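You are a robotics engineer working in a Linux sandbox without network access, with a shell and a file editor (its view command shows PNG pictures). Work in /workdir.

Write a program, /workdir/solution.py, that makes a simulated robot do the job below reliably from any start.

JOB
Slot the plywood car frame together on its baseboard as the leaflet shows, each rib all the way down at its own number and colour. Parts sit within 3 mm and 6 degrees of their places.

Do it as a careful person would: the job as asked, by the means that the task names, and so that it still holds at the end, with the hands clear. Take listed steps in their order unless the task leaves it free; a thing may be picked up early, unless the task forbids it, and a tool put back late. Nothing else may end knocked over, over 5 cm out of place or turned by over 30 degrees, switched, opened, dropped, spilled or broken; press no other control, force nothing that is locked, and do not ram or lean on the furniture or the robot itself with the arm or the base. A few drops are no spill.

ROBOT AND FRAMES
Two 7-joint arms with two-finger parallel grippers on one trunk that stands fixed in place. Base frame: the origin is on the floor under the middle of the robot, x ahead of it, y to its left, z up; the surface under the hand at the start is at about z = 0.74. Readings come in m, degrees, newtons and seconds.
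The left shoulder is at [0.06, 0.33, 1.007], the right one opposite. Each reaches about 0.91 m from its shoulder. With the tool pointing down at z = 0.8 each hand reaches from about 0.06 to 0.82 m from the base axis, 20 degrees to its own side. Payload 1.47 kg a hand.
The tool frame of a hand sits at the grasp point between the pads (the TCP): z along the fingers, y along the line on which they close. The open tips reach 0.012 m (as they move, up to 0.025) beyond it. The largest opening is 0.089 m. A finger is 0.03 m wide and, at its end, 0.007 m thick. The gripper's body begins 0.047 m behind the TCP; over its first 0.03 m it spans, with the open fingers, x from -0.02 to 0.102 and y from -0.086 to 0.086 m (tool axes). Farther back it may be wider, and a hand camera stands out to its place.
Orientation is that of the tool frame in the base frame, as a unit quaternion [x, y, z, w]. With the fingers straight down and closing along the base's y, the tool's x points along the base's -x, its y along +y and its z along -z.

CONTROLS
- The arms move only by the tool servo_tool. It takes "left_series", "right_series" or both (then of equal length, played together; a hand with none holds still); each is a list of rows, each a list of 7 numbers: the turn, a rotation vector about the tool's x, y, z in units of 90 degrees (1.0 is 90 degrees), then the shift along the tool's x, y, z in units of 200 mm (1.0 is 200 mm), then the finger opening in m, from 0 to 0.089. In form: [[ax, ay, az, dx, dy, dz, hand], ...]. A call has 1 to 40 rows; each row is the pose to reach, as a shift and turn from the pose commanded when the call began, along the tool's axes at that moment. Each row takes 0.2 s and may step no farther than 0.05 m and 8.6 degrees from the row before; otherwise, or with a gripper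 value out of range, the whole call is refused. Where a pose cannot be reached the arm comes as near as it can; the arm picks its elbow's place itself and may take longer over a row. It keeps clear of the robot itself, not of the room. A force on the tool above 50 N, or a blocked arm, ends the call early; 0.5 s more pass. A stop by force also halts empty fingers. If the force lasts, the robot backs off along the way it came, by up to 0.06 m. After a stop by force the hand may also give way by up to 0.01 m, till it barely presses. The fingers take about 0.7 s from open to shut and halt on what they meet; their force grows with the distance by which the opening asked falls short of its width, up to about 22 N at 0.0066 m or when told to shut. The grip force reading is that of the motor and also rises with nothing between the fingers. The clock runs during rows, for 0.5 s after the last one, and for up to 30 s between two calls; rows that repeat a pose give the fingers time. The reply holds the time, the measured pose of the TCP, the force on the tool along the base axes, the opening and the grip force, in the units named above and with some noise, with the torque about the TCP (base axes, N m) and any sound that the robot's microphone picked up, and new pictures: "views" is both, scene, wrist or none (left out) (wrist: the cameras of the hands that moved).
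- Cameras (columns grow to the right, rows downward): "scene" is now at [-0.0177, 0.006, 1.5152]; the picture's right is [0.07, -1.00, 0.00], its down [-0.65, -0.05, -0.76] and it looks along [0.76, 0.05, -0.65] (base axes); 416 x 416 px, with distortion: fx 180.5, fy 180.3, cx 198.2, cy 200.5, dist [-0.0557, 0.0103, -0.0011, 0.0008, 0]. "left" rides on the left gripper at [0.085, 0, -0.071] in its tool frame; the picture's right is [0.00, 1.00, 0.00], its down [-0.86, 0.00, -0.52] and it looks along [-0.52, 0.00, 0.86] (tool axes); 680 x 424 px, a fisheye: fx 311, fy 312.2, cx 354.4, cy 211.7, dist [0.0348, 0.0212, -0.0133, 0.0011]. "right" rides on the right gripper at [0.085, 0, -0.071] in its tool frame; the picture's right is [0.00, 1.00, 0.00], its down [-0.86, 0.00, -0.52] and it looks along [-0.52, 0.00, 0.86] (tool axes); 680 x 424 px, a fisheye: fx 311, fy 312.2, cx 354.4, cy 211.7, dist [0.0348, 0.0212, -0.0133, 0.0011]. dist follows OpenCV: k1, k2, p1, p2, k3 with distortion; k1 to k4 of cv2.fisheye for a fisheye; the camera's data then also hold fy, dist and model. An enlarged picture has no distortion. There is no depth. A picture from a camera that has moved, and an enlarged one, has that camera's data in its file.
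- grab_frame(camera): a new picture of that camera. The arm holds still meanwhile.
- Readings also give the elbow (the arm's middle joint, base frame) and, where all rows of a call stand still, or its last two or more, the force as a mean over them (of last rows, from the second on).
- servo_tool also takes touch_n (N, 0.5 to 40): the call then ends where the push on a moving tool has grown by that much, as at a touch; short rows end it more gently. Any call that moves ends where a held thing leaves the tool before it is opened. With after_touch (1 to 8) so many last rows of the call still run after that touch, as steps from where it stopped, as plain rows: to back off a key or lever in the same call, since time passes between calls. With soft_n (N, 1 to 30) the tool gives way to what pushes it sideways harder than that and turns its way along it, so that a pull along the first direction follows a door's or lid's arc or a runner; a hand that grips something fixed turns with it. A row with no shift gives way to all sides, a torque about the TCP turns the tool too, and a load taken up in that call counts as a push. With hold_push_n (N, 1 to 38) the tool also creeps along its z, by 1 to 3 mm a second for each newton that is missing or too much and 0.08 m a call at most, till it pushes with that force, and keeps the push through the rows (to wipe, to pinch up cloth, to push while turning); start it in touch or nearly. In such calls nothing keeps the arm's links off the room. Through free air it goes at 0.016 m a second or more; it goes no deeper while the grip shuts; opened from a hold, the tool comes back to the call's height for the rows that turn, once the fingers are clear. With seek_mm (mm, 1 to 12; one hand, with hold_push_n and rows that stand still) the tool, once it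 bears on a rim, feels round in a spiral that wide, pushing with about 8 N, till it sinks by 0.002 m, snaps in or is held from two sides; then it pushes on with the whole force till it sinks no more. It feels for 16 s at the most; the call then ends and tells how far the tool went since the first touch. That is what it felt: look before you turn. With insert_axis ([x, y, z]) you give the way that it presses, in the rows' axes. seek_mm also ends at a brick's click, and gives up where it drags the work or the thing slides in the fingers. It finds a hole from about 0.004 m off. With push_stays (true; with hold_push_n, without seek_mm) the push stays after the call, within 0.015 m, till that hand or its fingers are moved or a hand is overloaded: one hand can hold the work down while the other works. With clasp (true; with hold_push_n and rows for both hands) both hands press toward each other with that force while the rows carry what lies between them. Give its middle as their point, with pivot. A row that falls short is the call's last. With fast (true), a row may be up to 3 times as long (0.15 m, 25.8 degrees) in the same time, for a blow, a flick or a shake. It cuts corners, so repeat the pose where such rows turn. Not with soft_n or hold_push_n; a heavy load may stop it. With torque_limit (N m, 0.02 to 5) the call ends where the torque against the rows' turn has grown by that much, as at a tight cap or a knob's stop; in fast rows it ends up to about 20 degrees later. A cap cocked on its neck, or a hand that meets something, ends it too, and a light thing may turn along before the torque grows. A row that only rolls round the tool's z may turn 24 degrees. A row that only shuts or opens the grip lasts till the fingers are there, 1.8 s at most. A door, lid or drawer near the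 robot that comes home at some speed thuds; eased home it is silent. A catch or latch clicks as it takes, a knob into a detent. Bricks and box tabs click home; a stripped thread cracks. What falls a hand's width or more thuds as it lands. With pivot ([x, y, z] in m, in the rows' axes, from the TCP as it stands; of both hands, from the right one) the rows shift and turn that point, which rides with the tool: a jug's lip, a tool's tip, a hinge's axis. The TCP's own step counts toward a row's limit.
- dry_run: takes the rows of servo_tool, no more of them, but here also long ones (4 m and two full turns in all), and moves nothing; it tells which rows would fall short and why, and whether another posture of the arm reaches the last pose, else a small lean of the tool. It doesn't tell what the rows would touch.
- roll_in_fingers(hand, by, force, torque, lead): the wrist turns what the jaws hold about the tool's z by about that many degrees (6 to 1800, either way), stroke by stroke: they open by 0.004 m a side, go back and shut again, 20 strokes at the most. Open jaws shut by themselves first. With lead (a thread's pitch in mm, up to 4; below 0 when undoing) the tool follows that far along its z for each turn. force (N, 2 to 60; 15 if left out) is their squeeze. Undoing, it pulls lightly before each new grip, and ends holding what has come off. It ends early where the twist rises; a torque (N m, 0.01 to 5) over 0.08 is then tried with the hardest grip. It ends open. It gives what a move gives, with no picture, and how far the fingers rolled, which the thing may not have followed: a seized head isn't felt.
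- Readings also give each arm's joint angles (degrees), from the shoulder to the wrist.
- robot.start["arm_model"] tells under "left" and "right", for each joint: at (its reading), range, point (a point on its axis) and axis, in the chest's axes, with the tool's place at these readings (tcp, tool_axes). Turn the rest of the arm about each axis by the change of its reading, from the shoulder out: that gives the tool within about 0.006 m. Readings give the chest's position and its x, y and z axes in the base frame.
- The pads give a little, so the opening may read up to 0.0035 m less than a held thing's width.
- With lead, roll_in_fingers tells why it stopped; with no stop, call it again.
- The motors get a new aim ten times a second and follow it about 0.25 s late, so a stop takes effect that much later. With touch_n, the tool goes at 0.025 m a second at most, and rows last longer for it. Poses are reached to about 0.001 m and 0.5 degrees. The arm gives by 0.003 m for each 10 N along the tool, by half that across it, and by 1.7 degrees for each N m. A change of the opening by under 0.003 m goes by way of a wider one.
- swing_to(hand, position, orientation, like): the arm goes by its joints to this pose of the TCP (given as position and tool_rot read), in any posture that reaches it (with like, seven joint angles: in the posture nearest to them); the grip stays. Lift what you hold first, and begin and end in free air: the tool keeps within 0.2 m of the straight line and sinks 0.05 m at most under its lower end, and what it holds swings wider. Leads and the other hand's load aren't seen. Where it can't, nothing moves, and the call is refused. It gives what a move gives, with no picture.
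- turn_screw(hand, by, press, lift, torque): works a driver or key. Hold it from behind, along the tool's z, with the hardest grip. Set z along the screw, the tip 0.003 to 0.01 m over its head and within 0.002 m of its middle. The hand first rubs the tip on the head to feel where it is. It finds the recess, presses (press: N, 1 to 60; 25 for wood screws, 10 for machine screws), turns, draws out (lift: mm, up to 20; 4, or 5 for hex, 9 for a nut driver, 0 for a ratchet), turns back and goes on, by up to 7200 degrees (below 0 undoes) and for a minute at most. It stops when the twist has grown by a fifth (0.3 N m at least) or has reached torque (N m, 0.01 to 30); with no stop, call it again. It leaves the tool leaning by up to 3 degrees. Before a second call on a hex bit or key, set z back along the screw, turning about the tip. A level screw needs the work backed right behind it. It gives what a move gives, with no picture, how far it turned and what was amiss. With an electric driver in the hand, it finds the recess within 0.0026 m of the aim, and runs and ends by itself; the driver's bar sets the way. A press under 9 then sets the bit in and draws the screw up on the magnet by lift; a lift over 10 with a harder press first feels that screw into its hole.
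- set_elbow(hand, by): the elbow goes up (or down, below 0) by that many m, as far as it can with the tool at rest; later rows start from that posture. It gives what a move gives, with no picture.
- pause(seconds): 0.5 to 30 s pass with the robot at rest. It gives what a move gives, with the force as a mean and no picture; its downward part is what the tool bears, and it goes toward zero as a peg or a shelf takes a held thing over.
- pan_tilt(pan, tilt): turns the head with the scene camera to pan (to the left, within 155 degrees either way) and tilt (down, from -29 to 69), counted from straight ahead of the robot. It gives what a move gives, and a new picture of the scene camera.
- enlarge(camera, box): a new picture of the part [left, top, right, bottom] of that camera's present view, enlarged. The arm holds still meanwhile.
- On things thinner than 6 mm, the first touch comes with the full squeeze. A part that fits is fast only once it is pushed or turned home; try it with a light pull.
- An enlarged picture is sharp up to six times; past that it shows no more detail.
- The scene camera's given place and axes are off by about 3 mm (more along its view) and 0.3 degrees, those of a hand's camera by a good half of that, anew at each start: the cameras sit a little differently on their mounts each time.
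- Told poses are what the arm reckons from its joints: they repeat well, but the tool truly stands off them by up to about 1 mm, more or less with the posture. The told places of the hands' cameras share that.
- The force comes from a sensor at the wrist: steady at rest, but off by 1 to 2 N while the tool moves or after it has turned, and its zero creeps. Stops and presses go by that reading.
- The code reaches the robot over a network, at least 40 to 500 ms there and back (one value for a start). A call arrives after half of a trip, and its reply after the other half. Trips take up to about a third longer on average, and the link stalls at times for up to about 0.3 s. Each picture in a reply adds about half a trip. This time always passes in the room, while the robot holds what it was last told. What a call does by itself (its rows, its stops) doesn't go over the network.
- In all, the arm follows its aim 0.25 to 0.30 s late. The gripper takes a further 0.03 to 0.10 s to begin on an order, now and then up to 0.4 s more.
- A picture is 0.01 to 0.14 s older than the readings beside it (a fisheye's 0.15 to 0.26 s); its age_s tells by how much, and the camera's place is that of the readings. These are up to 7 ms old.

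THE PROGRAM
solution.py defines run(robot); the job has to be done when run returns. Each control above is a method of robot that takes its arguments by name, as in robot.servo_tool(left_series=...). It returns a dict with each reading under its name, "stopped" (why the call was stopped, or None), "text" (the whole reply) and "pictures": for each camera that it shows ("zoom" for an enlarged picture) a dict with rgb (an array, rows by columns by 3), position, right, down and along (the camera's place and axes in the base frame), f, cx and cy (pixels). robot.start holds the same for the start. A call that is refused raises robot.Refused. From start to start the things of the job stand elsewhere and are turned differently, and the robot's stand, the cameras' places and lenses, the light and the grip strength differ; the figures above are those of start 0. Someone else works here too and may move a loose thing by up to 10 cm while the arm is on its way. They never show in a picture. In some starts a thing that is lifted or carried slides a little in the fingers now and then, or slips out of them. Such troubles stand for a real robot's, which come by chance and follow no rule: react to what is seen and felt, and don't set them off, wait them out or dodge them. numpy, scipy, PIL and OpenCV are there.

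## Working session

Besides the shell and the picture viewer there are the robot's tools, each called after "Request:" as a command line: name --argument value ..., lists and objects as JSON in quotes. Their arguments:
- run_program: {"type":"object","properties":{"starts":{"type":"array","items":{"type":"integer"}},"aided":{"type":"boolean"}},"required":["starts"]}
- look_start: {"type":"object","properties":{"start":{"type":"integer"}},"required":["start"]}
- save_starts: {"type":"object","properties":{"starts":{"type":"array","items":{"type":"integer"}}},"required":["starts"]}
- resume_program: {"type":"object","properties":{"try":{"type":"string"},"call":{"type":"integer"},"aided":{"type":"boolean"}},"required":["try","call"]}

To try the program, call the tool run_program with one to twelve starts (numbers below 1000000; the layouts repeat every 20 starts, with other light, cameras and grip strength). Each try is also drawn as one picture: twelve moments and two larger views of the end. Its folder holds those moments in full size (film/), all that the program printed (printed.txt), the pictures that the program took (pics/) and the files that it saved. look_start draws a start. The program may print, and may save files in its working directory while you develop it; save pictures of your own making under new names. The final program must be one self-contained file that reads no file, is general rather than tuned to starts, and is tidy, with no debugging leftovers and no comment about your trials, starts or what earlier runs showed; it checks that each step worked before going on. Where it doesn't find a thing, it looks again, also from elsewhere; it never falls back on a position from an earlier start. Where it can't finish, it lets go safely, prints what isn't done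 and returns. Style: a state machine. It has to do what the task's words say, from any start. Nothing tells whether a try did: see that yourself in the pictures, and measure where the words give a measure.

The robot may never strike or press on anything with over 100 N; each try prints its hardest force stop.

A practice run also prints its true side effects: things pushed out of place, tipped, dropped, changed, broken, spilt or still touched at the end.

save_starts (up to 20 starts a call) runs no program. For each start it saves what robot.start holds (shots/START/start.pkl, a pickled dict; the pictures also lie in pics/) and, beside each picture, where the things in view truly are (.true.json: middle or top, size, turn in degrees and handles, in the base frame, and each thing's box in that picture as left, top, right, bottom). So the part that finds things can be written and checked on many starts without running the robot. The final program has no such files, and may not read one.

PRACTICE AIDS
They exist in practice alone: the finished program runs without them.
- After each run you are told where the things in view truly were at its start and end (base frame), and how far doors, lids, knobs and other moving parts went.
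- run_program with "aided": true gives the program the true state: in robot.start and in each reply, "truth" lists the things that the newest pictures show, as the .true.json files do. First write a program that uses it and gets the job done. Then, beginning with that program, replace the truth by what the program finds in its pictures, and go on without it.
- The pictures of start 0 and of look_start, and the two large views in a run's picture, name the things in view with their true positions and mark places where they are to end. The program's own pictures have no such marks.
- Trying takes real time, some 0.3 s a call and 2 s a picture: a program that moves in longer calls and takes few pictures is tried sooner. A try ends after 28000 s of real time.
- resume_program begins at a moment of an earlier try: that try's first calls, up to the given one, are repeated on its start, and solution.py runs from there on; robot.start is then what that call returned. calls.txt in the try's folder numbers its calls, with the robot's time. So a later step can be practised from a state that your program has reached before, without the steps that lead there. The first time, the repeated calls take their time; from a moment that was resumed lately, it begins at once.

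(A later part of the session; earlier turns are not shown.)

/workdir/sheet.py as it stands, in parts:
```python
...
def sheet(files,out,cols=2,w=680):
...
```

```bash
cd /workdir; cat src/fit.py src/find.py
```

```text
# ---------------------------------------------------------------- fitting outlines to pictures

class Outline:
    """The edges of a body that a view should show."""

    def __init__(self, view, body, bodies):
        self.view, self.body = view, body
        found = []
        for index, (shape, place) in enumerate(body.pieces):
            points, along, first, second, into_first, into_second, looks = np.split(shape.edges, 7, axis=1)
            sight = unit(apply(inv(body.pose @ place), view.pose[:3, 3]) - points)
            facing = np.c_[(sight * first).sum(1), (sight * second).sum(1)]
            shown = facing > 0.0
            shown[:, 0] &= (facing[:, 0] > GRAZING) | ~shown[:, 1]
            shown[:, 1] &= (facing[:, 1] > GRAZING) | ~shown[:, 0]
            look = looks[np.arange(len(looks)), shown @ (1, 2) - 1].astype(int)
            keep = (facing.max(1) > GRAZING) & (look >= 0) & (np.abs((sight * along).sum(1)) < 0.95)
            keep[keep] = view.sees(apply(body.pose @ place, points[keep]), bodies, (body, index))
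            inward = np.where(shown[:, :1], into_first, into_second)
            found.append(np.c_[apply(place, points), along @ place[:3, :3].T, inward @ place[:3, :3].T, look][keep])
        found = np.vstack(found)
        self.points, self.along, self.inward, self.look = found[:, :3], found[:, 3:6], found[:, 6:9], found[:, 9]

    def linearise(self):
        """The edges' pixels, their normals in the picture, and how those move with the points."""
        turn, points = self.body.pose[:3, :3], apply(self.body.pose, self.points)
        pixels = self.view.project(points + np.vstack([np.zeros(3), np.eye(3)])[:, None] * 1e-5)
        slope = np.moveaxis(pixels[1:] - pixels[0], 0, -1) / 1e-5
        along = np.einsum("nij,nj->ni", slope, self.along @ turn.T)
        normals = unit(np.c_[-along[:, 1], along[:, 0]])
        slope = np.einsum("ni,nij->nj", normals, slope)
        sign = np.where((slope * (self.inward @ turn.T)).sum(1) < 0, -1.0, 1.0)[:, None]
        return pixels[0], normals * sign, slope * sign

    def search(self, reach):
        """Looks for each edge within that distance, across it."""
        pixels, normals, slope = self.linearise()
        step = np.maximum(np.linalg.norm(slope, axis=1) * reach / 10, 0.45)
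        offsets = np.arange(-14, 15)
        line = pixels[:, None] + (step[:, None] * offsets)[..., None] * normals[:, None]
        sideways = np.c_[-normals[:, 1], normals[:, 0]][:, None] * 0.8
        colours = (self.view.sample(line + sideways) + self.view.sample(line - sideways)) / 2
        kernel = np.arange(-4, 5) * np.exp(-np.arange(-4, 5) ** 2 / 3.4)
        change = np.lib.stride_tricks.sliding_window_view(colours, 9, axis=1) @ (2 * kernel / np.abs(kernel).sum())
        change /= colours.mean(1, keepdims=True) + 15.0
        look = EDGE_LOOKS[self.look.astype(int)]
        strength = (change * look[:, None, :3]).sum(2) + np.linalg.norm(change, axis=2) * look[:, 3:] / 1.7
        left, middle, right = strength[:, :-2], strength[:, 1:-1], strength[:, 2:]
        peak = (middle > left) & (middle >= right) & (middle > FAINTEST_EDGE)
        merit = np.where(peak, np.sqrt(np.abs(middle)) * np.exp(-(offsets[5:-5] / 9.0) ** 2), 0.0)
        rows, best = np.arange(len(merit)), merit.argmax(1)
        left, middle, right = left[rows, best], middle[rows, best], right[rows, best]
        shift = offsets[5 + best] + np.clip(0.5 * (right - left) / np.maximum(2 * middle - left - right, 1e-9), -1, 1)
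        self.found = pixels + (shift * step)[:, None] * normals
        self.weight = np.where(peak[rows, best] & self.view.shows(self.found), np.minimum(middle / 0.2, 1.0), 0.0)

    def misfit(self):
        """How far the found edges lie from the outline in pixels, the pixels per metre, and the slopes."""
        pixels, normals, slope = self.linearise()
        return ((self.found - pixels) * normals).sum(1), np.linalg.norm(slope, axis=1), slope


class Loose:
    """A body or camera whose pose is to be fitted: how far it may be off along and about its own axes."""

    def __init__(self, thing, shift_mm, turn_deg, pivot=(0.0, 0.0, 0.0)):
        self.thing, self.pivot = thing, pose(pivot)
        self.spread = np.r_[np.multiply(shift_mm, np.ones(3)) * MM, np.radians(turn_deg) * np.ones(3)] + 1e-7
        self.expected = thing.pose @ self.pivot

    def drift(self):
        change = inv(self.expected) @ self.thing.pose @ self.pivot
        return np.r_[change[:3, 3], turn_of(change)]

    def slopes(self, outline, slope):
        """How the outline's edges move across themselves with each of the six freedoms."""
        if self.thing is outline.body:
            frame, sign = self.thing.pose @ self.pivot, 1.0
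        elif self.thing is outline.view.camera:
            frame, sign = outline.view.pose, -1.0
        else:
            return np.zeros((len(slope), 6))
        slope = sign * slope @ frame[:3, :3]
        return np.c_[slope, np.cross(apply(inv(frame) @ outline.body.pose, outline.points), slope)]


def fit(views, targets, loose, bodies, reaches=(4.0, 2.5, 1.5, 1.0)):
    """Moves the loose things till the targets' edges lie on the edges in the views.

    Returns for each target the share of its edges that were found in place.
    """
    prior = np.concatenate([item.spread for item in loose]) ** -2
    for turn, reach in enumerate(reaches):
        if turn % 2 == 0:
            outlines = [Outline(view, body, bodies) for view in views for body in targets]
            outlines = [outline for outline in outlines if len(outline.points)]
        for outline in outlines:
            outline.search(reach * MM)
        for softness in (0.6, 0.35, 0.2):
            normal, pull = np.diag(prior), -prior * np.concatenate([item.drift() for item in loose])
            for outline in outlines:
                error, scale, slope = outline.misfit()
                noise = np.hypot(0.7, scale * 0.25 * MM)
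                weight = outline.weight / (1 + (error / np.maximum(scale * reach * MM * softness, 0.5)) ** 2) ** 2
                slopes = np.hstack([item.slopes(outline, slope) for item in loose])
                normal += slopes.T @ (slopes * (weight / noise ** 2)[:, None])
                pull += slopes.T @ (error * weight / noise ** 2)
            for item, step in zip(loose, np.linalg.solve(normal, pull).reshape(-1, 6)):
                item.thing.pose = item.thing.pose @ item.pivot @ pose(step[:3], step[3:]) @ inv(item.pivot)
    results = []
    for body in targets:
        hits = [np.zeros(0)]
        for outline in (outline for outline in outlines if outline.body is body):
            error, scale, _ = outline.misfit()
            hits.append((outline.weight > 0) & (np.abs(error) < np.maximum(0.9, scale * 0.5 * MM)))
        hits = np.concatenate(hits)
        results.append(hits.sum() / (len(hits) + 5))
    fit.outlines = outlines
    return results
# ---------------------------------------------------------------- searching pictures

def poses_of(positions, turns):
    poses = np.tile(np.eye(4), (len(positions), 1, 1))
    poses[:, :3, :3], poses[:, :3, 3] = Rotation.from_rotvec(turns).as_matrix(), positions
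    return poses


def carried(poses, points):
    """The points of a shape at each of many poses."""
    return points @ poses[:, :3, :3].transpose(0, 2, 1) + poses[:, None, :3, 3]


def likeness(shape, poses, views):
    """How well the colours in the views fit the shape at each of the poses."""
    points, normals = carried(poses, shape.patches[:, :3]), shape.patches[:, 3:6] @ poses[:, :3, :3].transpose(0, 2, 1)
    total = np.zeros(len(poses))
    for view in views:
        facing = (unit(view.pose[:3, 3] - points) * normals).sum(2)
        total += (np.clip(3 * facing, 0, 1) * view.rate(points, shape.patches[:, 6].astype(int))) @ shape.patches[:, 7]
    return total / shape.patches[:, 7].sum()


def has_room(shape, poses, bodies):
    """Which poses keep the shape out of the table and of the other bodies."""
    points = carried(poses, shape.patches[:, :3])
    inside = points[..., 2] < TABLE_TOP - 4 * MM
    for body in bodies:
        for piece, place in body.pieces:
            inside |= piece.distance(apply(inv(body.pose @ place), points)) < MM
    return inside.mean(1) < 0.3


def climb(shape, poses, views, shift_mm, turn_deg, tries=60):
    """Improves each pose by trials round it, ever closer. Returns the poses, the best one first."""
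    chance = np.random.default_rng(0)
    pivot = pose(UP * shape.high[2])
    rows, best = np.arange(len(poses)) * tries, np.zeros((len(poses), 6))
    for scale in (1.2, 1.0, 0.7, 0.5, 0.3, 0.2):
        steps = chance.normal(0.0, scale, (len(poses) * tries, 6)) * (chance.random((len(poses) * tries, 6)) < 0.6)
        steps[rows] = 0.0
        steps += np.repeat(best, tries, axis=0)
        trials = (np.repeat(poses, tries, axis=0) @ pivot
                  @ poses_of(steps[:, :3] * shift_mm * MM, steps[:, 3:] * np.radians(turn_deg)) @ inv(pivot))
        scores = likeness(shape, trials, views) - 0.002 * (steps ** 2).sum(1)
        winners = rows + scores.reshape(-1, tries).argmax(1)
        best = steps[winners]
    return trials[winners[np.argsort(-scores[winners])]]


def spots(surface, heights, views, count):
    """The places at those heights over the table that look most like that surface."""
    grid = np.stack(np.meshgrid(*(np.arange(*span, 4 * MM) for span in WORK_AREA), heights), -1).reshape(-1, 3)
    votes = sum(view.rate(grid, list(SURFACES).index(surface)) for view in views)
    best, found = grid[np.argsort(-votes)[:3000]], []
    while len(best) and len(found) < count:
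        found.append(best[0])
        best = best[np.linalg.norm(best - best[0], axis=1) > 10 * MM]
    return np.array(found)


def pinned(mark, places, turns):
    """Poses that put a mark of a shape at each of the places, with each of the turns."""
    return poses_of(np.repeat(places, len(turns), axis=0), np.tile(turns, (len(places), 1))) @ pose(-mark)


def standing_poses(shape, height, views):
    """Likely poses of a shape that stands level with its origin at that height."""
    turns = np.radians(np.arange(0, 360, 4))[:, None] * UP
    return np.vstack([pinned(mark, spots(surface, [height + mark[2]], views, 25), turns)
                      for surface, mark in shape.marks])


def fallen_poses(shape, views):
    """Likely poses of a shape that may lie or lean in any way."""
    turns = Rotation.random(3000 // len(shape.marks), random_state=0).as_rotvec()
    places = spots(shape.marks[0][0], np.arange(TABLE_TOP + 4 * MM, TABLE_TOP + 0.14, 5 * MM), views, 25)
    return np.vstack([pinned(mark, places, turns) for _, mark in shape.marks])


def settle(body, views, bodies, shift_mm, turn_deg):
    """Corrects a body's pose by up to a few times those amounts. Returns how well it then fits the views."""
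    loose = Loose(body, shift_mm, turn_deg, UP * body.shape.high[2])
    body.pose = climb(body.shape, body.pose[None], views, shift_mm, turn_deg, tries=200)[0]
    return fit(views, [body], [loose], bodies)[0] * marks_show(body, views, bodies)


def marks_show(body, views, bodies):
    """Whether the body's own colours are there, on the patches that count most."""
    patches = body.shape.patches[body.shape.patches[:, 7] == body.shape.patches[:, 7].max()]
    points, normals = apply(body.pose, patches[:, :3]), patches[:, 3:6] @ body.pose[:3, :3].T
    rates = []
    for view in views:
        seen = view.sees(points, bodies, (body, 0)) & ((unit(view.pose[:3, 3] - points) * normals).sum(1) > 0.4)
        rates += view.rate(points[seen], patches[seen, 6].astype(int)).tolist()
    return not rates or np.percentile(rates, 75) > FAINTEST_MARK


def find(body, poses, views, bodies, shift_mm, turn_deg):
    """Puts the body at the best of many poses, if that fits the views well. Returns whether it did."""
    shape, before = body.shape, body.pose
    others = [other for other in bodies if other is not body]
    scores = np.concatenate([likeness(shape, poses[k:k + 5000], views) for k in range(0, len(poses), 5000)])
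    poses = poses[np.argsort(-scores)[:2000]]
    poses = unlike(shape, poses[has_room(shape, poses, others)], 40)
    results = []
    for place in unlike(shape, climb(shape, poses, views, shift_mm, turn_deg), 6) if len(poses) else ():
        body.pose = place
        share = settle(body, views, others + [body], np.multiply(shift_mm, 0.5) + 0.5, np.multiply(turn_deg, 0.5) + 0.1)
        if share > GOOD_FIT and has_room(shape, body.pose[None], others)[0]:
            results.append((share * likeness(shape, body.pose[None], views)[0], body.pose))
    body.pose = max(results, key=lambda result: result[0])[1] if results else before
    return bool(results)


def unlike(shape, poses, count):
    """The first so many poses that differ clearly from all before them."""
    ends = carried(poses, np.array([shape.low, shape.high]))
    left, kept = np.arange(len(poses)), []
    while len(left) and len(kept) < count:
        kept.append(left[0])
        left = left[np.linalg.norm(ends[left] - ends[left[0]], axis=2).max(1) > 12 * MM]
    return poses[kept]
```

```bash
cd /workdir; cat src/job.py
```

```text
# ---------------------------------------------------------------- the job

class Part(Body):
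    """A profile or rib. seat is its pose on the baseboard, entry the height over that where it meets its slots."""

    def __init__(self, name, shape, seat, entry, two_way):
        super().__init__(shape)
        self.name, self.seat, self.entry = name, seat, entry
        self.turns = [np.eye(4)] + [level(0.0, 0.0, 0.0, math.pi)] * two_way

    def ways_round(self, board):
        """The poses that put the part where it is, the one nearest to its seat's bearing first."""
        return sorted((self.pose @ turn for turn in self.turns), key=lambda place: gap(place, board.pose @ self.seat)[1])

    def is_seated(self, board):
        distance, angle = gap(self.ways_round(board)[0], board.pose @ self.seat)
        return distance < 2.2 * MM and angle < 5.0

    def lowest(self, place):
        return apply(place, self.shape.skin)[:, 2].min()


def kit_parts():
    """The parts in the leaflet's order."""
    profile = plywood(profile_outline(), 5 * MM)
    parts = [Part(f"{name} side profile", profile, level(x, 0.0, -GROOVE_DEPTH, -math.pi / 2), GROOVE_DEPTH, False)
             for name, x in (("first", -GROOVE_X), ("second", GROOVE_X))]
    for colour, station in zip(COLOURS, STATIONS):
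        mouth = max(z for x, z in profile.outline if abs(x + station) < PLY)
        parts.append(Part(f"{colour} rib", plywood(rib_outline(colour), 3 * MM, colour), level(0.0, station, 0.0),
                          mouth - GROOVE_DEPTH, True))
    return parts


class Job:
    """The state machine. Each state is a method that returns the next state."""

    def __init__(self, robot):
        self.robot = robot
        self.arms = [Arm(robot, "left"), Arm(robot, "right")]
        self.head = robot.start["pictures"]["scene"]
        self.head_camera = Camera(self.head)
        self.board = Body(baseboard())
        self.todo = kit_parts()
        self.grip = None  # the tool's pose in the part's frame
        self.holding = False
        self.taken_from = None
        self.tries = self.pushes = 0

    def run(self):
        state = self.survey
        while state is not None:
            try:
                state = state()
            except (Trouble, self.robot.Refused) as trouble:
                print(f"Trouble: {trouble}.")
                state = self.recover
            except Stuck as reason:
                self.give_up(reason)
                state = None

    # ------------------------------------------------------------ states

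    def survey(self):
        """Finds the baseboard, checks the cameras' mounts against it, and finds the parts."""
        pictures = self.robot.start["pictures"]
        views = [View(pictures[arm.side], arm.camera) for arm in self.arms] + [View(self.head, self.head_camera)]
        if not self.find_board(views) and not self.find_board(self.look_everywhere()):
            raise Stuck("the baseboard was not found")
        for arm in self.arms:
            self.park(arm)
        views = []
        for arm in self.arms:
            views += self.calibrate(arm)
        for part in self.todo:
            find(part, standing_poses(part.shape, MAT_TOP, views), views, self.bodies, (6, 2, 0), (0, 0, 2))
        first, second = self.todo[:2]
        if first.pose is not None and second.pose is not None and apply(inv(self.board.pose), first.pose[:3, 3])[1] < 0:
            first.pose, second.pose = second.pose, first.pose
        view = self.look_from_head(0.45)
        fit([view], self.bodies, [Loose(view.camera, (3, 3, 4), 0.3)], self.bodies, (10, 8, 6, 4, 3, 2))
        self.head_camera = view.camera
        return self.locate

    def locate(self):
        """Measures the next part from beside it and from over it."""
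        part = self.part
        self.count_try()
        if part.pose is None:
            return self.search
        self.plan_grasp()
        over = part.pose @ raised(self.grip, 0.06)
        over = at_height(over, max(over[2, 3], LOOK_HEIGHT))
        views = []
        for place in (self.beside(over), self.arm.within_reach(over)):
            self.arm.travel(place, OPEN_TO_GRASP)
            views.append(self.look(self.arm))
        expected = part.pose
        if settle(part, views, self.bodies, (3, 3, 1.5), (3, 0.7, 1.5)) < GOOD_FIT:
            part.pose = expected
            return self.search
        return self.verify if part.is_seated(self.board) else self.grasp

    def search(self):
        """Looks for a part that was moved or has fallen: first where it last was, then everywhere."""
        part = self.part
        for look in ([self.look_round] if part.pose is not None else []) + [self.look_everywhere]:
            views = look()
            poses = [standing_poses(part.shape, MAT_TOP, views), fallen_poses(part.shape, views)]
            if find(part, np.vstack(poses), views, self.bodies, (5, 4, 4), (6, 6, 6)):
                return self.locate
        raise Stuck(f"the {part.name} was not found")

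    def grasp(self):
        part = self.part
        arm = self.arm
        if self.plan_grasp() is not arm:
            return self.locate
        if arm.feel([(part.pose @ raised(self.grip, 0.04), FEEL_STRIDE), (part.pose @ self.grip, FEEL_STRIDE)],
                    LIGHT_TOUCH) and gap(arm.pose, part.pose @ self.grip)[0] > 5 * MM:
            raise Trouble(f"the hand met something on its way to the {part.name}")
        arm.grip(0.0)
        if abs(arm.width - PLY) > 2.5 * MM:
            raise Trouble(f"the fingers did not close on the {part.name}")
        self.holding, self.taken_from, self.pushes = True, arm.aim.copy(), 0
        self.grip = flush(inv(part.pose) @ arm.pose)
        return self.lift

    def lift(self):
        """Draws the part out, lifts it straight up, and checks how it hangs."""
        part, arm = self.part, self.arm
        out = arm.aim @ inv(self.grip) @ raised(self.grip, 14 * MM)
        arm.move(out, raised(self.over_all(out, self.grip), -LIFT_SLACK), self.carrying(out), stride=LIFT_STRIDE)
        self.measure_held([self.look(arm)])
        return self.carry

    def carry(self):
        self.arm.move(self.carrying(self.arm.aim), self.carrying(self.seated_tool()), stride=CARRY_STRIDE)
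        return self.align

    def align(self):
        """Measures the held part against the frame and brings it over its slots."""
        part, arm = self.part, self.arm
        for _ in range(4):
            self.check_held()
            views = [self.look(arm), self.look_from_head()]
            if not self.measure_board(views):
                return self.follow_board
            self.measure_held(views)
            hover = raised(self.seated_tool(), part.entry + HOVER)
            distance, angle = gap(arm.pose, hover)
            arm.move(at_height(hover, max(hover[2, 3], arm.aim[2, 3])), hover, stride=LIFT_STRIDE)
            if distance < 6 * MM and angle < 1.5:
                return self.insert
        raise Trouble(f"the {part.name} did not come to rest over its slots")

    def follow_board(self):
        """Finds the baseboard anew, with the part held high."""
        arm = self.arm
        self.count_try()
        views = [self.look_from_head(0.45)]
        high = self.carrying(arm.aim)
        for place in (high, self.beside(high)):
            arm.move(place, stride=CARRY_STRIDE)
            views.append(self.look(arm))
        if not self.find_board(views):
            views += [self.look(other) for other in self.arms if other is not arm]
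            if not self.find_board(views):
                raise Stuck("the baseboard was not found again")
        for other in self.arms:
            if other is not arm:
                self.park(other)
        return self.carry

    def insert(self):
        """Pushes the part down till it bears on something; if that is too early, draws it out again."""
        part, arm = self.part, self.arm
        home, hover = self.seated_tool(), arm.aim
        arm.feel([(raised(home, -6 * MM), PUSH_STRIDE)], PUSHES[self.pushes])
        self.check_held()
        self.pushes += 1
        short = arm.pose[2, 3] - home[2, 3]
        if short < 4 * MM or (self.pushes > 1 and short < part.entry - 15 * MM):
            return self.release
        arm.move(hover, stride=LIFT_STRIDE)
        if self.pushes == len(PUSHES):
            raise Stuck(f"the {part.name} does not go into its slots")
        return self.align

    def release(self):
        self.let_go()
        self.part.pose = self.board.pose @ self.part.seat
        return self.verify

    def verify(self):
        """Looks whether the part is all the way down in its place."""
        part, arm = self.part, self.arm
        arm.travel(self.beside(at_height(arm.aim, max(arm.aim[2, 3], LOOK_HEIGHT))))
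        views = [self.look(arm), self.look_from_head()]
        if not self.measure_board(views) or settle(part, views, self.bodies, (2, 2, 3), (2, 1.5, 1)) < GOOD_FIT:
            self.count_try()
            return self.search
        if not part.is_seated(self.board):
            return self.locate
        print(f"The {part.name} is in its place.")
        self.board.pieces.append((part.shape, part.seat))
        self.todo.pop(0)
        self.tries = 0
        return self.locate if self.todo else self.finish

    def recover(self):
        """After a step that failed: goes on with a part that is still held, or looks for it."""
        self.count_try()
        arm = self.arm
        if self.board.pose is None or not self.todo:
            return self.survey if self.todo else self.finish
        arm.grip(arm.opening)
        if self.holding and arm.width > PLY / 2:
            return self.carry
        if self.holding:
            self.holding = False
            self.part.pose = at_height(arm.pose @ inv(self.grip), MAT_TOP)
        self.let_go()
        return self.search

    def finish(self):
        for arm in self.arms:
            self.park(arm)
        print("The frame is complete.")

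    def give_up(self, reason):
        """Puts a held part back where it came from, takes the hands away and tells what is left."""
        try:
            if self.holding:
                self.arm.move(self.carrying(self.arm.aim), self.carrying(self.taken_from), stride=CARRY_STRIDE)
                self.arm.feel([(self.taken_from, FEEL_STRIDE)], LIGHT_TOUCH)
                self.let_go()
            for arm in self.arms if self.board.pose is not None else ():
                self.park(arm)
        except (Trouble, self.robot.Refused) as trouble:
            print(f"Trouble: {trouble}.")
        print(f"Not finished, because {reason}. Not in place: {', '.join(part.name for part in self.todo) or 'nothing'}.")

    # ------------------------------------------------------------ bookkeeping

    @property
    def part(self):
        return self.todo[0]

    @property
    def bodies(self):
        return [body for body in [self.board] + self.todo if body.pose is not None]

    def levelled_board(self):
        return level(*self.board.pose[:2, 3], BOARD_TOP, yaw_of(self.board.pose))

    def count_try(self):
        self.tries += 1
        if self.tries > MOST_TRIES:
            raise Stuck("too many tries have failed")

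    def check_held(self):
        if self.arm.width < PLY / 2:
            raise Trouble(f"the {self.part.name} has slipped out of the fingers")

    # ------------------------------------------------------------ looking

    def look(self, arm):
        picture = self.robot.grab_frame(camera=arm.side)["pictures"][arm.side]
        return View(picture, arm.camera, self.arms[0].room() + self.arms[1].room())

    def look_from_head(self, reach=0.27):
        """An enlarged picture from the head that shows that much all round the baseboard's middle."""
        whole, middle = View(self.head, self.head_camera), self.board.pose[:3, 3] + UP * 0.04
        half = reach * self.head["f"] / np.linalg.norm(middle - whole.pose[:3, 3])
        u, v = np.clip(whole.project(middle[None])[0], half, np.array(whole.rgb.shape[1::-1]) - half)
        box = [int(side) for side in (u - half, v - half, u + half, v + half)]
        picture = self.robot.enlarge(camera="scene", box=box)["pictures"]["zoom"]
        return View(picture, copy.copy(self.head_camera), self.arms[0].room() + self.arms[1].room())

    def look_from(self, arm, x, y, yaw_deg):
        """A picture from over that place. The yaw is that of the left hand, and mirrored for the right."""
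        arm.travel(arm.within_reach(pointing_down((x, y, SWING_HEIGHT), yaw_deg * arm.outward)))
        return self.look(arm)

    def look_round(self):
        """Pictures from round the place where the part last was."""
        x, y = self.part.pose[:2, 3]
        arm = self.take_turn(self.arms_by_side(y)[0])
        return [self.look_from(arm, x + dx, y + dy * arm.outward, yaw)
                for dx, dy, yaw in ((-0.02, 0.07, 0), (-0.02, -0.07, 0), (0.03, 0.0, -90), (-0.02, 0.02, -135))]

    def look_everywhere(self):
        """Pictures of the whole table, from each hand in turn."""
        x, y = (0.5, 0.0) if self.board.pose is None else self.board.pose[:2, 3]
        views = []
        for arm in self.arms:
            self.take_turn(arm)
            views += [self.look_from(arm, x + dx, y + dy * arm.outward, yaw)
                      for dx, dy, yaw in ((0.1, 0.36, -135), (0.05, 0.05, -135), (-0.05, 0.08, 0), (-0.05, 0.32, 0))]
        return views

    def calibrate(self, arm):
        """Fits a hand camera's mount and white to the baseboard, seen from three sides. Returns the views."""
        x, y = self.board.pose[:2, 3]
        views = [self.look_from(arm, x + dx, y + dy * arm.outward, yaw) for dx, dy, yaw in
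                 ((0.08, 0.33, -135), (0.05, 0.06, -135), (0.0, 0.1, 0), (0.02, 0.24, 30))]
        self.park(arm)
        self.board.pose = self.levelled_board()
        loose = [Loose(self.board, (10, 10, 0.5), (0.05, 0.05, 2)), Loose(arm.camera, (1.8, 1.8, 2.8), 0.2)]
        if fit(views, [self.board], loose, [self.board], (8, 6, 4, 2.5, 1.5, 1.0))[0] < GOOD_FIT:
            raise Trouble("the baseboard is not where it was")
        points = apply(self.board.pose, [(x, station, 0.0) for x in (-0.055, 0.0, 0.06) for station in STATIONS])
        arm.camera.white = np.median(np.vstack([view.sample(view.project(points)[None])[0][view.sees(points, [])]
                                                for view in views]), axis=0)
        return views

    def find_board(self, views):
        return find(self.board, standing_poses(self.board.shape, BOARD_TOP, views), views, [], (5, 5, 0), (0, 0, 2))

    def measure_board(self, views):
        """Corrects the baseboard's pose from a hand's view, and with it the place of the head's."""
        if self.holding:
            self.part.pose = self.arm.pose @ inv(self.grip)
        expected = self.board.pose = self.levelled_board()
        if settle(self.board, views[:1], self.bodies, (2.5, 2.5, 0.4), (0.03, 0.03, 0.7)) < GOOD_FIT:
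            self.board.pose = expected
            return False
        fit(views[1:], [self.board], [Loose(views[1].camera, 2, 0.15)], self.bodies)
        return True

    def measure_held(self, views):
        """Corrects the grip from pictures of the held part."""
        part, arm = self.part, self.arm
        self.check_held()
        part.pose = arm.pose @ inv(self.grip)
        if settle(part, views, self.bodies, (1.2, 0.6, 4), (0.1, 0.8, 0.1)) < GOOD_FIT:
            if settle(part, views, self.bodies, (6, 0.6, 8), (0.1, 6, 0.1)) < GOOD_FIT:
                raise Trouble(f"the {part.name} is not in the fingers as expected")
        self.grip = inv(part.pose) @ arm.pose

    # ------------------------------------------------------------ moving

    def arms_by_side(self, y):
        return self.arms if y > self.board.pose[1, 3] else self.arms[::-1]

    def take_turn(self, arm):
        """Gives the work to that arm, with the other out of its way."""
        if arm is not self.arm:
            self.park(self.arm)
            self.arm = arm
        return arm

    def park(self, arm):
        x, y = (0.5, 0.0) if self.board.pose is None else self.board.pose[:2, 3]
        arm.travel(arm.within_reach(pointing_down((max(x - 0.02, 0.5), y + 0.35 * arm.outward, SWING_HEIGHT), 0)))

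    def beside(self, tool):
        """A pose from which the camera sees the face of a part that lies under that tool pose."""
        way = unit(tool[:3, 1] * (1.0, 1.0, 0.0))
        return self.arm.within_reach(moved(tool, way * math.copysign(0.07, way @ (self.arm.shoulder - tool[:3, 3]))))

    def over_all(self, tool, grip):
        """The tool pose, raised or lowered so that a part in that grip passes over everything."""
        return raised(tool, CARRY_HEIGHT - self.part.lowest(tool @ inv(grip)))

    def carrying(self, tool):
        return self.arm.within_reach(self.over_all(tool, self.grip))

    def seated_tool(self):
        return self.board.pose @ self.part.seat @ self.grip

    def let_go(self):
        arm = self.arm
        arm.grip(max(arm.opening, OPEN_TO_RELEASE))
        self.holding = False
        if arm.aim[2, 3] < LOOK_HEIGHT:
            arm.move(at_height(arm.aim, max(arm.aim[2, 3] + 0.04, LOOK_HEIGHT)), stride=CARRY_STRIDE)

    def has_room(self, tool, opening):
        """Whether the hand at that pose keeps clear of all but the part in work."""
        points = np.vstack([apply(body.pose @ place, shape.skin) for body in self.bodies if body is not self.part
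                            for shape, place in body.pieces])
        return all(shape.distance(apply(inv(place), points)).min() > 2 * MM
                   for shape, place in self.arm.room(tool, opening))

    def plan_grasp(self):
        """Chooses the arm and the grip on the part's crown: as upright and as deep as there is room for."""
        part = self.part
        seat, height = self.board.pose @ part.seat, part.shape.high[2]
        arms = self.arms_by_side(part.pose[1, 3])
        for place, arm, slack, lean in product(part.ways_round(self.board), arms, (0.0, LIFT_SLACK), range(0, 56, 5)):
            away = 0 if seat[:3, 0] @ (seat[:3, 3] - arm.shoulder) > 0 else 180
            grips = (pointing_down(UP * (height + rise * MM), away, lean) for rise in range(-5, 17))
            grip = next((grip for grip in grips if self.has_room(place @ grip, OPEN_TO_GRASP)
                         and self.has_room(seat @ grip, OPEN_TO_RELEASE)), None)
            if grip is not None and arm.reaches(raised(self.over_all(place @ grip, grip), -slack), place @ grip,
                                                self.over_all(seat @ grip, grip), seat @ grip):
                part.pose, self.grip = place, grip
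                return self.take_turn(arm)
        raise Stuck(f"no hand can get at the {part.name}")


def flush(grip):
    """The nearest grip in which the part lies flat and midway between the pads."""
    result = pose(turn=np.cross(grip[:3, 1], ACROSS) * np.sign(grip[1, 1])) @ grip
    result[:3, 3] = grip[:3, 3] * (1.0, 0.0, 1.0)
    return result


def run(robot):
    Job(robot).run()
```

```bash
cd /workdir; cat src/spy.py mk.py rp.py t13.py mock1.py; cat runs/016_start6/dev.txt; ls runs/016_start6/pics | head -40; du -sh runs/016_start6; df -h /workdir | tail -1
```

```text
# ==== dev only
import pickle,time
class Spy:
    def __init__(s,robot):
        s.robot=robot;s.start=robot.start;s.last=robot.start;s.Refused=robot.Refused;s.known={};s.log=[];s.n=0
        s.see(robot.start.get('truth',[]))
    def see(s,truth):
        pr=[e for e in truth if 'side' in e['name']]
        if len(pr)==2: s.known['prof']=pr
        elif pr and 'prof' in s.known:
            k=int(np.argmin([np.linalg.norm(np.array(pr[0]['centre'])-e['centre']) for e in s.known['prof']]));s.known['prof']=list(s.known['prof']);s.known['prof'][k]=pr[0]
        for e in truth: s.known[e['name'].replace(' taped','')]=e
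    def __getattr__(s,n):
        def call(**kw):
            s.n+=1
            r=getattr(s.robot,n)(**kw);s.log.append((n,kw,r))
            if 'clock' in r: s.last=r
            if 'truth' in r: s.see(r['truth'])
            if r.get('stopped') and 'as was asked' not in r['stopped']: print('   STOP',s.n,r['clock'],r['stopped'][:90])
            if 'fell short' in r['text'] or 'would meet' in r['text']: print('   SHORT',s.n,[l for l in r['text'].split('\n') if 'short' in l or 'would meet' in l][0][:120])
            return r
        return call
def f1(a): return '['+' '.join('%.1f'%x for x in a)+']'
def off(spy,b):
    if b.pose is None: return 'None'
    n=getattr(b,'name','grooved baseboard');c=apply(b.pose,b.shape.middle)
    e=min(spy.known['prof'],key=lambda e:np.linalg.norm(c-e['centre'])) if 'profile' in n and 'prof' in spy.known else spy.known.get(n)
    if e is None: return f1(c*1e3)
    y=(math.degrees(yaw_of(b.pose))-e.get('yaw',0)+(45 if n[0:3]=='gro' else 90))%(90 if n[0:3]=='gro' else 180)-(45 if n[0:3]=='gro' else 90)
    return f1([*(c-e['centre'])*1e3,y,math.degrees(math.acos(min(1,b.pose[2,2])))-e.get('tilt',0)])
_settle=settle;SHARES=[]
def settle(*a,**k):
    r=_settle(*a,**k);SHARES.append(r);return r
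def run(robot):
    spy=Spy(robot);job=Job(spy);out=open('dev.txt','w');job.spy=spy
    def wrap(name):
        f=getattr(job,name)
        def g(*a):
            SHARES.clear();p=job.todo[0] if job.todo else None;r='EXC';n0=spy.n
            try:
                r=f(*a);return r
            finally:
                a=job.arm;line=f"{n0}-{spy.n} {spy.last['clock']:.0f}s {name}>{getattr(r,'__name__',r)} {p.name.split()[0] if p else ''} {a.side[0]} sh{np.round(SHARES[-6:],2).tolist()}"
                if p and name in('locate','search','lift','align','verify'): line+=f' part{off(spy,p)}'
                if name in('survey','align','verify','follow_board'): line+=f' board{off(spy,job.board)}'
                if name=='survey': line+=''.join(f'\n   {q.name} {off(spy,q)}' for q in job.todo)+''.join(f'\n   cam {f1(c.pose[:3,3]*1e3)} {f1(np.degrees(turn_of(c.pose)))} {c.white}' for c in(job.arms[0].camera,job.arms[1].camera,job.head_camera))
                if name=='grasp' and job.grip is not None: line+=f' w={a.width} up={1e3*(job.grip[2,3]-p.shape.high[2]):.1f} lean={math.degrees(math.acos(min(1,-job.grip[2,2]))):.0f}'
                if name=='insert': line+=f' short={1e3*(a.pose[2,3]-job.seated_tool()[2,3]):.1f} F={a.force}'
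                if name=='verify' and p.pose is not None: d=inv(job.board.pose@p.seat)@p.ways_round(job.board)[0];line+=f' seat{f1(d[:3,3]*1e3)}{f1(np.degrees(turn_of(d)))}'
                out.write(line+'\n');out.flush()
        g.__name__=name;setattr(job,name,g)
    for name in STATES:
        if hasattr(job,name): wrap(name)
    if 'HOOK' in globals(): HOOK(job,spy)
    import builtins;pr=builtins.print
    globals()['print']=lambda *a:(out.write(' '.join(map(str,a))+'\n'),None if 'in its place' in str(a[0]) else pr(*a))
    try: job.run()
    finally:
        for _,_,r in spy.log:
            for p in r.get('pictures',{}).values(): p['rgb']=cv2.imencode('.png',p['rgb'],[cv2.IMWRITE_PNG_COMPRESSION,1])[1] if not getattr(robot,'replay',0) else 0
        if not getattr(robot,'replay',0): pickle.dump((robot.start,spy.log),open('log.pkl','wb'))
STATES='survey locate search grasp lift carry align follow_board insert release verify recover finish give_up stand_up hand_over'.split()
import sys
names=['head','geom','arm','kit','shape','view','fit','find','job']
s='\n\n'.join(open(f'src/{n}.py').read() for n in names)
if 'final' in sys.argv: s=s.replace("    fit.outlines = outlines\n","")
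else:
    for n in ['spy']+sys.argv[1:]: s+='\n\n'+open(f'src/{n}.py').read()
open('solution.py','w').write(s)
compile(s,'solution.py','exec');print(s.count('\n'),'lines')
import pickle,numpy as np,importlib.util,os,sys,cv2,copy
from sheet import sheet
sp=importlib.util.spec_from_file_location('s','/workdir/solution.py');m=importlib.util.module_from_spec(sp);sp.loader.exec_module(m)
np.set_printoptions(precision=2,suppress=True,linewidth=200)
class End(BaseException):pass
def loadlog(run):
    st,log=pickle.load(open(f'/workdir/runs/{run}/log.pkl','rb'))
    for _,_,r in log:
        for p in r.get('pictures',{}).values(): p['rgb']=cv2.imdecode(p['rgb'],1)
    return st,log
class R:
    replay=1
    class Refused(Exception):pass
    def __init__(s,run,upto): s.start,s.log=loadlog(run);s.k=0;s.upto=upto
    def __getattr__(s,n):
        def call(**kw):
            if s.k>=min(s.upto,len(s.log)): raise End
            if s.log[s.k][0]!=n: print('DIVERGED',s.k+1,n,s.log[s.k][0]);raise End
            s.k+=1;r=dict(s.log[s.k-1][2]);r['pictures']={k:dict(v) for k,v in r.get('pictures',{}).items()};return r
        return call
def replay(run,upto=10**6,show=True):
    J=[];m.HOOK=lambda j,s:J.append(j);os.chdir('/tmp');m.__dict__.pop('print',None)
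    try: m.run(R(run,upto))
    except End: pass
    os.chdir('/workdir')
    if show: print(open('/tmp/dev.txt').read())
    return J[0]
def view_at(log,k,job):
    """View of call number k (1-based) with the hands where they were."""
    last=[r for _,_,r in log[:k] if 'left_position' in r][-1]
    for a in job.arms: a.read(last)
    (n,p),=log[k-1][2]['pictures'].items()
    cam=copy.copy(job.head_camera) if n in('zoom','scene') else job.arms[n=='right'].camera
    return m.View(p,cam,job.arms[0].room()+job.arms[1].room())
def draw(view,outlines=None,s=2,crop=False):
    im=cv2.resize(view.data['rgb'][...,::-1],None,fx=s,fy=s,interpolation=cv2.INTER_CUBIC);P=[]
    for o in m.fit.outlines if outlines is None else outlines:
        if o.view is not view: continue
        px=o.linearise()[0];e,sc,_=o.misfit();P.append(px)
        for q,ee,w,k in zip(px,e,o.weight,sc):
            c=(0,0,255) if w==0 else (0,255,0) if abs(ee)<max(.9,k*.0005) else (255,0,255)
            cv2.circle(im,(int(round((q[0]+.5)*s*16-8)),int(round((q[1]+.5)*s*16-8))),18,c,-1,cv2.LINE_AA,4)
    if crop and P:
        P=np.vstack(P)*s;c=(P.min(0)+P.max(0))/2;h=max(100,np.ptp(P,axis=0).max()/2+30)
        im=cv2.getRectSubPix(im,(int(2*h),int(2*h)),tuple(map(float,c)))
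    return im
def pics(run): 
    return [(k+1,list(r['pictures'])[0]) for k,(n,_,r) in enumerate(loadlog(run)[1]) if r.get('pictures')]
def true_pose(job,log,k,name):
    for _,_,r in log[:k][::-1]:
        c=[e for e in r.get('truth',[]) if e['name'].startswith(name)]
        if c: return [m.level(*e['centre'][:2],e['foot_top_z'][0],np.radians(e['yaw'])) for e in c]
if __name__=='__main__': replay(sys.argv[1],int(sys.argv[2]) if len(sys.argv)>2 else 10**6)
from rp import *
run='016_start6';j=replay(run,27,False);st,log=loadlog(run);P=[k for k,_ in pics(run) if k<=27];print(P)
vs=[view_at(log,k,j) for k in P[:-1]]
red=j.todo[2];red.pose=true_pose(j,log,27,'red')[0]
print(m.settle(red,vs,j.bodies,(3,1,.5),(.1,.1,1)),m.fit(vs,[red],[m.Loose(red,1,1)],j.bodies),[round(m.likeness(red.shape,red.pose[None],[v])[0],2) for v in vs])
sheet([draw(v,s=1) for v in vs[:4]],'v/a.png',2,760)
import pickle,numpy as np,importlib.util,os,sys,json,glob
from scipy.spatial.transform import Rotation as Ro
os.chdir('/tmp')
sp=importlib.util.spec_from_file_location('s','/workdir/solution.py');m=importlib.util.module_from_spec(sp);sp.loader.exec_module(m)
class R:
    replay=1
    class Refused(Exception):pass
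    def __init__(s,st):
        s.start=st;s.r=dict(st);s.k={h:m.Kinematics(st,h) for h in('left','right')};s.t=0;s.n=0
        s.p={h:m.pose(st[h+'_position'],Ro.from_quat(st[h+'_tool_rot']).as_rotvec()) for h in s.k}
    def put(s,h,p,check=True):
        s.p[h]=p;s.r[h+'_position']=p[:3,3];s.r[h+'_tool_rot']=Ro.from_matrix(p[:3,:3]).as_quat()
        b=m.LEAST_ELBOW_BEND;m.LEAST_ELBOW_BEND=.3;q=s.k[h].inverse(p);m.LEAST_ELBOW_BEND=b
        if q is None: print('   far',h,p[:3,3].round(3),s.n)
        else: s.r[h+'_joint angles']=np.degrees(q)
        d=np.linalg.norm((s.p['left']-s.p['right'])[:2,3])
        if d<.19: print('   close',round(d,3),s.n)
    def reply(s,stop=None): s.n+=1;s.r.update(stopped=stop,text='',clock=s.t);return dict(s.r,pictures={})
    def swing_to(s,hand,position,orientation,like): s.t+=3.5;s.put(hand,m.pose(position,Ro.from_quat(orientation).as_rotvec()));return s.reply()
    def servo_tool(s,**kw):
        for h in s.k:
            rows=kw.get(h+'_series')
            if rows is None: continue
            assert 1<=len(rows)<=40;p0=last=s.p[h]
            for k,r in enumerate(rows):
                p=p0@m.pose(np.array(r[3:6])*.2,np.array(r[:3])*np.pi/2);d,a=m.gap(p,last);assert d<=.05 and a<=8.6,(d,a);last=p;s.t+=.2
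                if k%3==0 or k==len(rows)-1: s.put(h,p)
            s.r[h+'_grip_width']=max(.006,rows[-1][6])
        s.t+=.5;return s.reply()
    def grab_frame(s,camera): s.n+=1;return dict(pictures={camera:dict(s.start['pictures'][camera])},text='')
    def enlarge(s,camera,box): s.n+=1;assert min(box)>=0 and max(box)<=416;return dict(pictures={'zoom':dict(s.start['pictures']['scene'])},text='')
for n in map(int,sys.argv[1:]):
    st=pickle.load(open(f'/workdir/shots/{n}/start.pkl','rb'))
    c=[e for f in glob.glob(f'/workdir/shots/{n}/pics/*true.json') for e in json.load(open(f))['things'] if e['name']=='blue taped rib'][0]['centre'];bx,by=c[0]-.035,c[1]-.245
    Y=dict(zip(('first','second')+m.COLOURS,(.19,-.19,.29,-.335,-.245,.38,-.29,.245,-.38,.335)))
    def find(b,*a):
        n=getattr(b,'name','board').split()[0]
        b.pose=m.level(bx,by,.772) if n=='board' else m.level(bx+.153,by+Y[n],.752,-np.pi/2) if n in('first','second') else m.level(bx+.035,by+Y[n],.752);return True
    m.find=find;m.standing_poses=lambda*a:None;m.settle=lambda*a:1;m.fit=lambda*a:[1]
    m.print=lambda *a:None if 'in its' in a[0] else print(*a)
    r=R(st);m.run(r);print(n,round(bx,3),round(by,3),'t',round(r.t),'calls',r.n)
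0-27 38s survey>locate first l sh[0.6, 0.59, 0.06, 0.12, 0.08, 0.06] board[-0.2 0.2 -0.1 0.1 0.1]
   first side profile [-0.7 1.1 -0.9 -0.1 0.1]
   second side profile [-0.2 0.8 -1.4 0.1 0.1]
   red rib None
   orange rib [0.1 0.4 -0.1 0.1 0.0]
   yellow rib [-0.2 0.4 -1.2 0.0 0.0]
   green rib [-0.6 2.1 -1.1 -0.4 0.1]
   teal rib [-0.1 0.3 -1.5 -0.0 0.1]
   blue rib [-0.6 2.1 -1.5 -0.3 0.1]
   purple rib [-0.2 0.2 -0.9 0.1 0.0]
   black rib [0.0 1.9 -0.9 -0.3 0.0]
   cam [-0.0 -0.2 -5.2] [0.1 0.0 0.3] [170.78569 165.5748  148.62369]
   cam [-0.8 1.1 -2.2] [-0.2 0.0 -0.1] [185.79803 182.60483 167.90503]
   cam [-1.6 -7.3 -0.2] [0.0 -0.2 -0.1] [250. 248. 239.]
27-32 66s locate>grasp first l sh[0.8] part[-0.5 2.1 -4.1 -0.4 0.6]
32-34 71s grasp>lift first l sh[] w=0.006 up=-5.2 lean=0
34-36 74s lift>carry first l sh[0.77] part[-0.9 2.2 -4.3 -0.5 -0.2]
36-37 77s carry>align first l sh[]
37-43 81s align>insert first l sh[0.93, 0.93, 0.96, 0.91] part[0.3 -0.0 -0.8 0.1 0.4] board[-0.2 0.5 -0.2 -0.3 0.0]
43-44 84s insert>release first l sh[] short=-0.1 F=[-0.4  0.1 -0.4]
44-46 86s release>verify first l sh[]
The first side profile is in its place.
46-49 88s verify>locate first l sh[0.95, 0.86] part[-0.6 0.5 -1.7 -0.6 0.6] board[-1.5 0.0 -0.7 -0.4 0.0] seat[-0.1 0.4 -0.5][-0.5 -0.3 -0.2]
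49-57 99s locate>grasp second r sh[0.83] part[0.0 0.5 -2.1 0.2 0.4]
57-59 104s grasp>lift second r sh[] w=0.006 up=-4.5 lean=0
   STOP 60 106.3 stopped in row 9 (right hand): the held thing left the tool; the commanded pose is now the
59-60 106s lift>EXC second r sh[] part[0.0 0.5 -2.1 0.2 0.4]
Trouble: the right arm was stopped on its way.
60-62 108s recover>search second r sh[]
62-73 120s search>locate second r sh[0.72, 0.5, 0.2, 0.74, 0.19, 0.22] part[-0.1 1.0 -0.5 0.2 0.2]
73-77 129s locate>grasp second r sh[0.83] part[-0.4 0.9 -1.8 0.4 0.3]
77-79 134s grasp>lift second r sh[] w=0.006 up=-4.0 lean=0
79-81 137s lift>carry second r sh[0.65] part[-0.9 1.5 -2.5 0.2 0.6]
81-82 140s carry>align second r sh[]
82-88 144s align>insert second r sh[0.86, 0.88, 0.91, 0.91] part[-1.7 0.2 -0.1 -0.0 0.2] board[-0.2 0.4 -0.0 0.0 0.0]
88-89 147s insert>release second r sh[] short=-0.2 F=[-0.2 -0.1 -0.1]
89-91 150s release>verify second r sh[]
The second side profile is in its place.
91-94 151s verify>locate second r sh[0.77, 0.93] part[0.1 0.2 -1.8 -0.0 0.3] board[-0.6 -0.5 -0.3 0.1 0.0] seat[-0.4 0.5 -0.9][-0.2 -0.2 -0.2]
94-94 151s locate>search red r sh[] partNone
94-118 183s search>locate red r sh[0.31, 0.24, 0.64, 0.63, 0.27, 0.31] part[-1.8 2.2 -0.7 0.2 3.7]
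118-123 194s locate>grasp red l sh[0.67] part[-2.5 1.6 -2.5 -0.0 3.1]
123-125 200s grasp>lift red l sh[] w=0.006 up=15.7 lean=0
125-127 203s lift>EXC red l sh[0.0, 0.0] part[-1.6 1.4 -1.4 0.3 1.1]
Trouble: the red rib is not in the fingers as expected.
127-128 204s recover>carry red l sh[]
128-129 208s carry>align red l sh[]
129-131 208s align>EXC red l sh[0.79, 0.0, 0.0] part[-0.8 1.1 -0.6 -0.1 0.2] board[0.3 1.1 -2.0 -0.3 0.0]
Trouble: the red rib is not in the fingers as expected.
131-132 209s recover>carry red l sh[]
132-133 209s carry>align red l sh[]
133-135 209s align>EXC red l sh[0.8, 0.0, 0.0] part[-0.5 1.3 -0.4 -0.2 0.4] board[0.7 1.6 -1.1 -0.3 0.0]
Trouble: the red rib is not in the fingers as expected.
135-136 210s recover>carry red l sh[]
136-137 211s carry>align red l sh[]
137-139 211s align>EXC red l sh[0.79, 0.0, 0.0] part[-0.5 2.0 -0.1 -0.2 0.3] board[0.7 1.5 -1.0 -0.3 0.0]
Trouble: the red rib is not in the fingers as expected.
139-140 212s recover>carry red l sh[]
140-141 213s carry>align red l sh[]
141-143 213s align>EXC red l sh[0.78, 0.0, 0.0] part[-0.5 1.9 -0.4 -0.1 0.6] board[0.7 1.2 -1.3 -0.3 0.0]
Trouble: the red rib is not in the fingers as expected.
143-144 214s recover>carry red l sh[]
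144-145 215s carry>align red l sh[]
145-147 215s align>EXC red l sh[0.79, 0.0, 0.0] part[-0.7 1.6 -0.4 -0.0 0.1] board[0.4 0.9 -1.4 -0.3 0.0]
Trouble: the red rib is not in the fingers as expected.
147-148 216s recover>carry red l sh[]
148-149 217s carry>align red l sh[]
149-151 217s align>EXC red l sh[0.78, 0.0, 0.0] part[-0.6 1.9 -0.7 -0.1 0.6] board[0.6 1.2 -1.4 -0.3 0.0]
Trouble: the red rib is not in the fingers as expected.
151-152 218s recover>carry red l sh[]
152-153 219s carry>align red l sh[]
153-155 219s align>EXC red l sh[0.79, 0.0, 0.0] part[-0.6 1.8 -0.7 -0.1 0.8] board[0.6 1.2 -1.4 -0.3 0.0]
Trouble: the red rib is not in the fingers as expected.
155-156 220s recover>carry red l sh[]
156-157 221s carry>align red l sh[]
157-159 221s align>EXC red l sh[0.79, 0.0, 0.0] part[-0.6 0.8 -0.7 -0.1 1.0] board[0.6 1.1 -1.4 -0.3 0.0]
Trouble: the red rib is not in the fingers as expected.
159-159 221s recover>EXC red l sh[]
   STOP 161 225.4 stopped in row 1 (left hand): the held thing left the tool; the commanded pose is now the 
Not finished, because too many tries have failed. Not in place: red rib, orange rib, yellow rib, green rib, teal rib, blue rib, purple rib, black rib.
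159-164 229s give_up>None red l sh[]
000_left.json
000_left.png
000_right.json
000_right.png
000_scene.json
000_scene.png
009_left.json
009_left.png
011_left.json
011_left.png
015_left.json
015_left.png
017_left.json
017_left.png
022_right.json
022_right.png
024_right.json
024_right.png
028_right.json
028_right.png
030_right.json
030_right.png
032_zoom.json
032_zoom.png
036_left.json
036_left.png
038_left.json
038_left.png
043_left.json
043_left.png
046_left.json
046_left.png
047_zoom.json
047_zoom.png
049_left.json
049_left.png
050_zoom.json
050_zoom.png
057_left.json
057_left.png
24M	runs/016_start6
/dev/vda        252G  3.2G   79G   4% /
```

```bash
cd /workdir; cat runs/016_start6/pics/009_left.json; head -30 runs/016_start6/calls.txt | cut -c1-200; cat sheet.py; cat runs/016_start6/printed.txt | head -30
```

```text
{"position": [0.5669, 0.2745, 1.0418], "right": [-0.708, 0.7062, 0.0042], "down": [0.6053, 0.6037, 0.5187], "along": [0.3638, 0.3698, -0.8549], "f": 311.0, "cx": 354.4, "cy": 211.7, "fy": 312.2, "dist": [0.0348, 0.0212, -0.0133, 0.0011], "model": "fisheye", "age_s": 0.194}1 4.7 s swing_to
2 5.5 s servo_tool
3 8.9 s swing_to
4 9.7 s servo_tool
5 13.0 s swing_to
6 13.8 s servo_tool
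7 13.8 s grab_frame
8 16.1 s servo_tool
9 16.1 s grab_frame
10 19.5 s swing_to
11 20.2 s servo_tool
12 20.3 s grab_frame
13 22.1 s servo_tool
14 22.1 s grab_frame
15 24.0 s servo_tool
16 27.4 s swing_to
17 28.1 s servo_tool
18 28.2 s grab_frame
19 30.4 s servo_tool
20 30.4 s grab_frame
21 33.8 s swing_to
22 34.6 s servo_tool
23 34.6 s grab_frame
24 36.4 s servo_tool
25 36.5 s grab_frame
26 38.3 s servo_tool
27 61.7 s enlarge
28 64.1 s swing_to
29 65.3 s servo_tool
30 65.3 s grab_frame
import sys,pickle,cv2,numpy as np
def sheet(files,out,cols=2,w=680):
    ims=[]
    for f in files:
        im=pickle.load(open(f,'rb'))['rgb'][...,::-1].copy() if isinstance(f,str) else f
        im=cv2.resize(im,(w,int(im.shape[0]*w/im.shape[1])),interpolation=cv2.INTER_AREA if w<im.shape[1] else cv2.INTER_CUBIC)
        if isinstance(f,str): cv2.putText(im,f.split('/',1)[-1],(4,14),0,0.45,(0,255,255),1)
        ims.append(im)
    rows=[]
    for i in range(0,len(ims),cols):
        r=ims[i:i+cols];h=max(x.shape[0] for x in r)
        r=[np.pad(x,((0,h-x.shape[0]),(0,0),(0,0))) for x in r]+[np.zeros((h,w,3),np.uint8)]*(cols-len(r))
        rows.append(np.hstack(r))
    cv2.imwrite(out,np.vstack(rows))
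if __name__=='__main__':
    sheet(sys.argv[4:],sys.argv[1],int(sys.argv[2]),int(sys.argv[3]))
   STOP 60 106.3 stopped in row 9 (right hand): the held thing left the tool; the commanded pose is now the
Trouble: the right arm was stopped on its way.
Trouble: the red rib is not in the fingers as expected.
Trouble: the red rib is not in the fingers as expected.
Trouble: the red rib is not in the fingers as expected.
Trouble: the red rib is not in the fingers as expected.
Trouble: the red rib is not in the fingers as expected.
Trouble: the red rib is not in the fingers as expected.
Trouble: the red rib is not in the fingers as expected.
Trouble: the red rib is not in the fingers as expected.
Trouble: the red rib is not in the fingers as expected.
   STOP 161 225.4 stopped in row 1 (left hand): the held thing left the tool; the commanded pose is now the 
Not finished, because too many tries have failed. Not in place: red rib, orange rib, yellow rib, green rib, teal rib, blue rib, purple rib, black rib.
```

```bash
cd /workdir; python - <<'E'
import cv2
from sheet import sheet
import glob
fs=sorted(glob.glob('runs/016_start6/pics/*left.png'))
print([f[-12:-9] for f in fs])
sheet([cv2.imread(f) for f in fs[1:5]],'v/a.png',2,680)
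E
```

```text
['000', '009', '011', '015', '017', '036', '038', '043', '046', '049', '057', '118', '120', '124', '126', '142', '144', '149', '152', '156', '160', '164', '169', '173', '177', '181']
```

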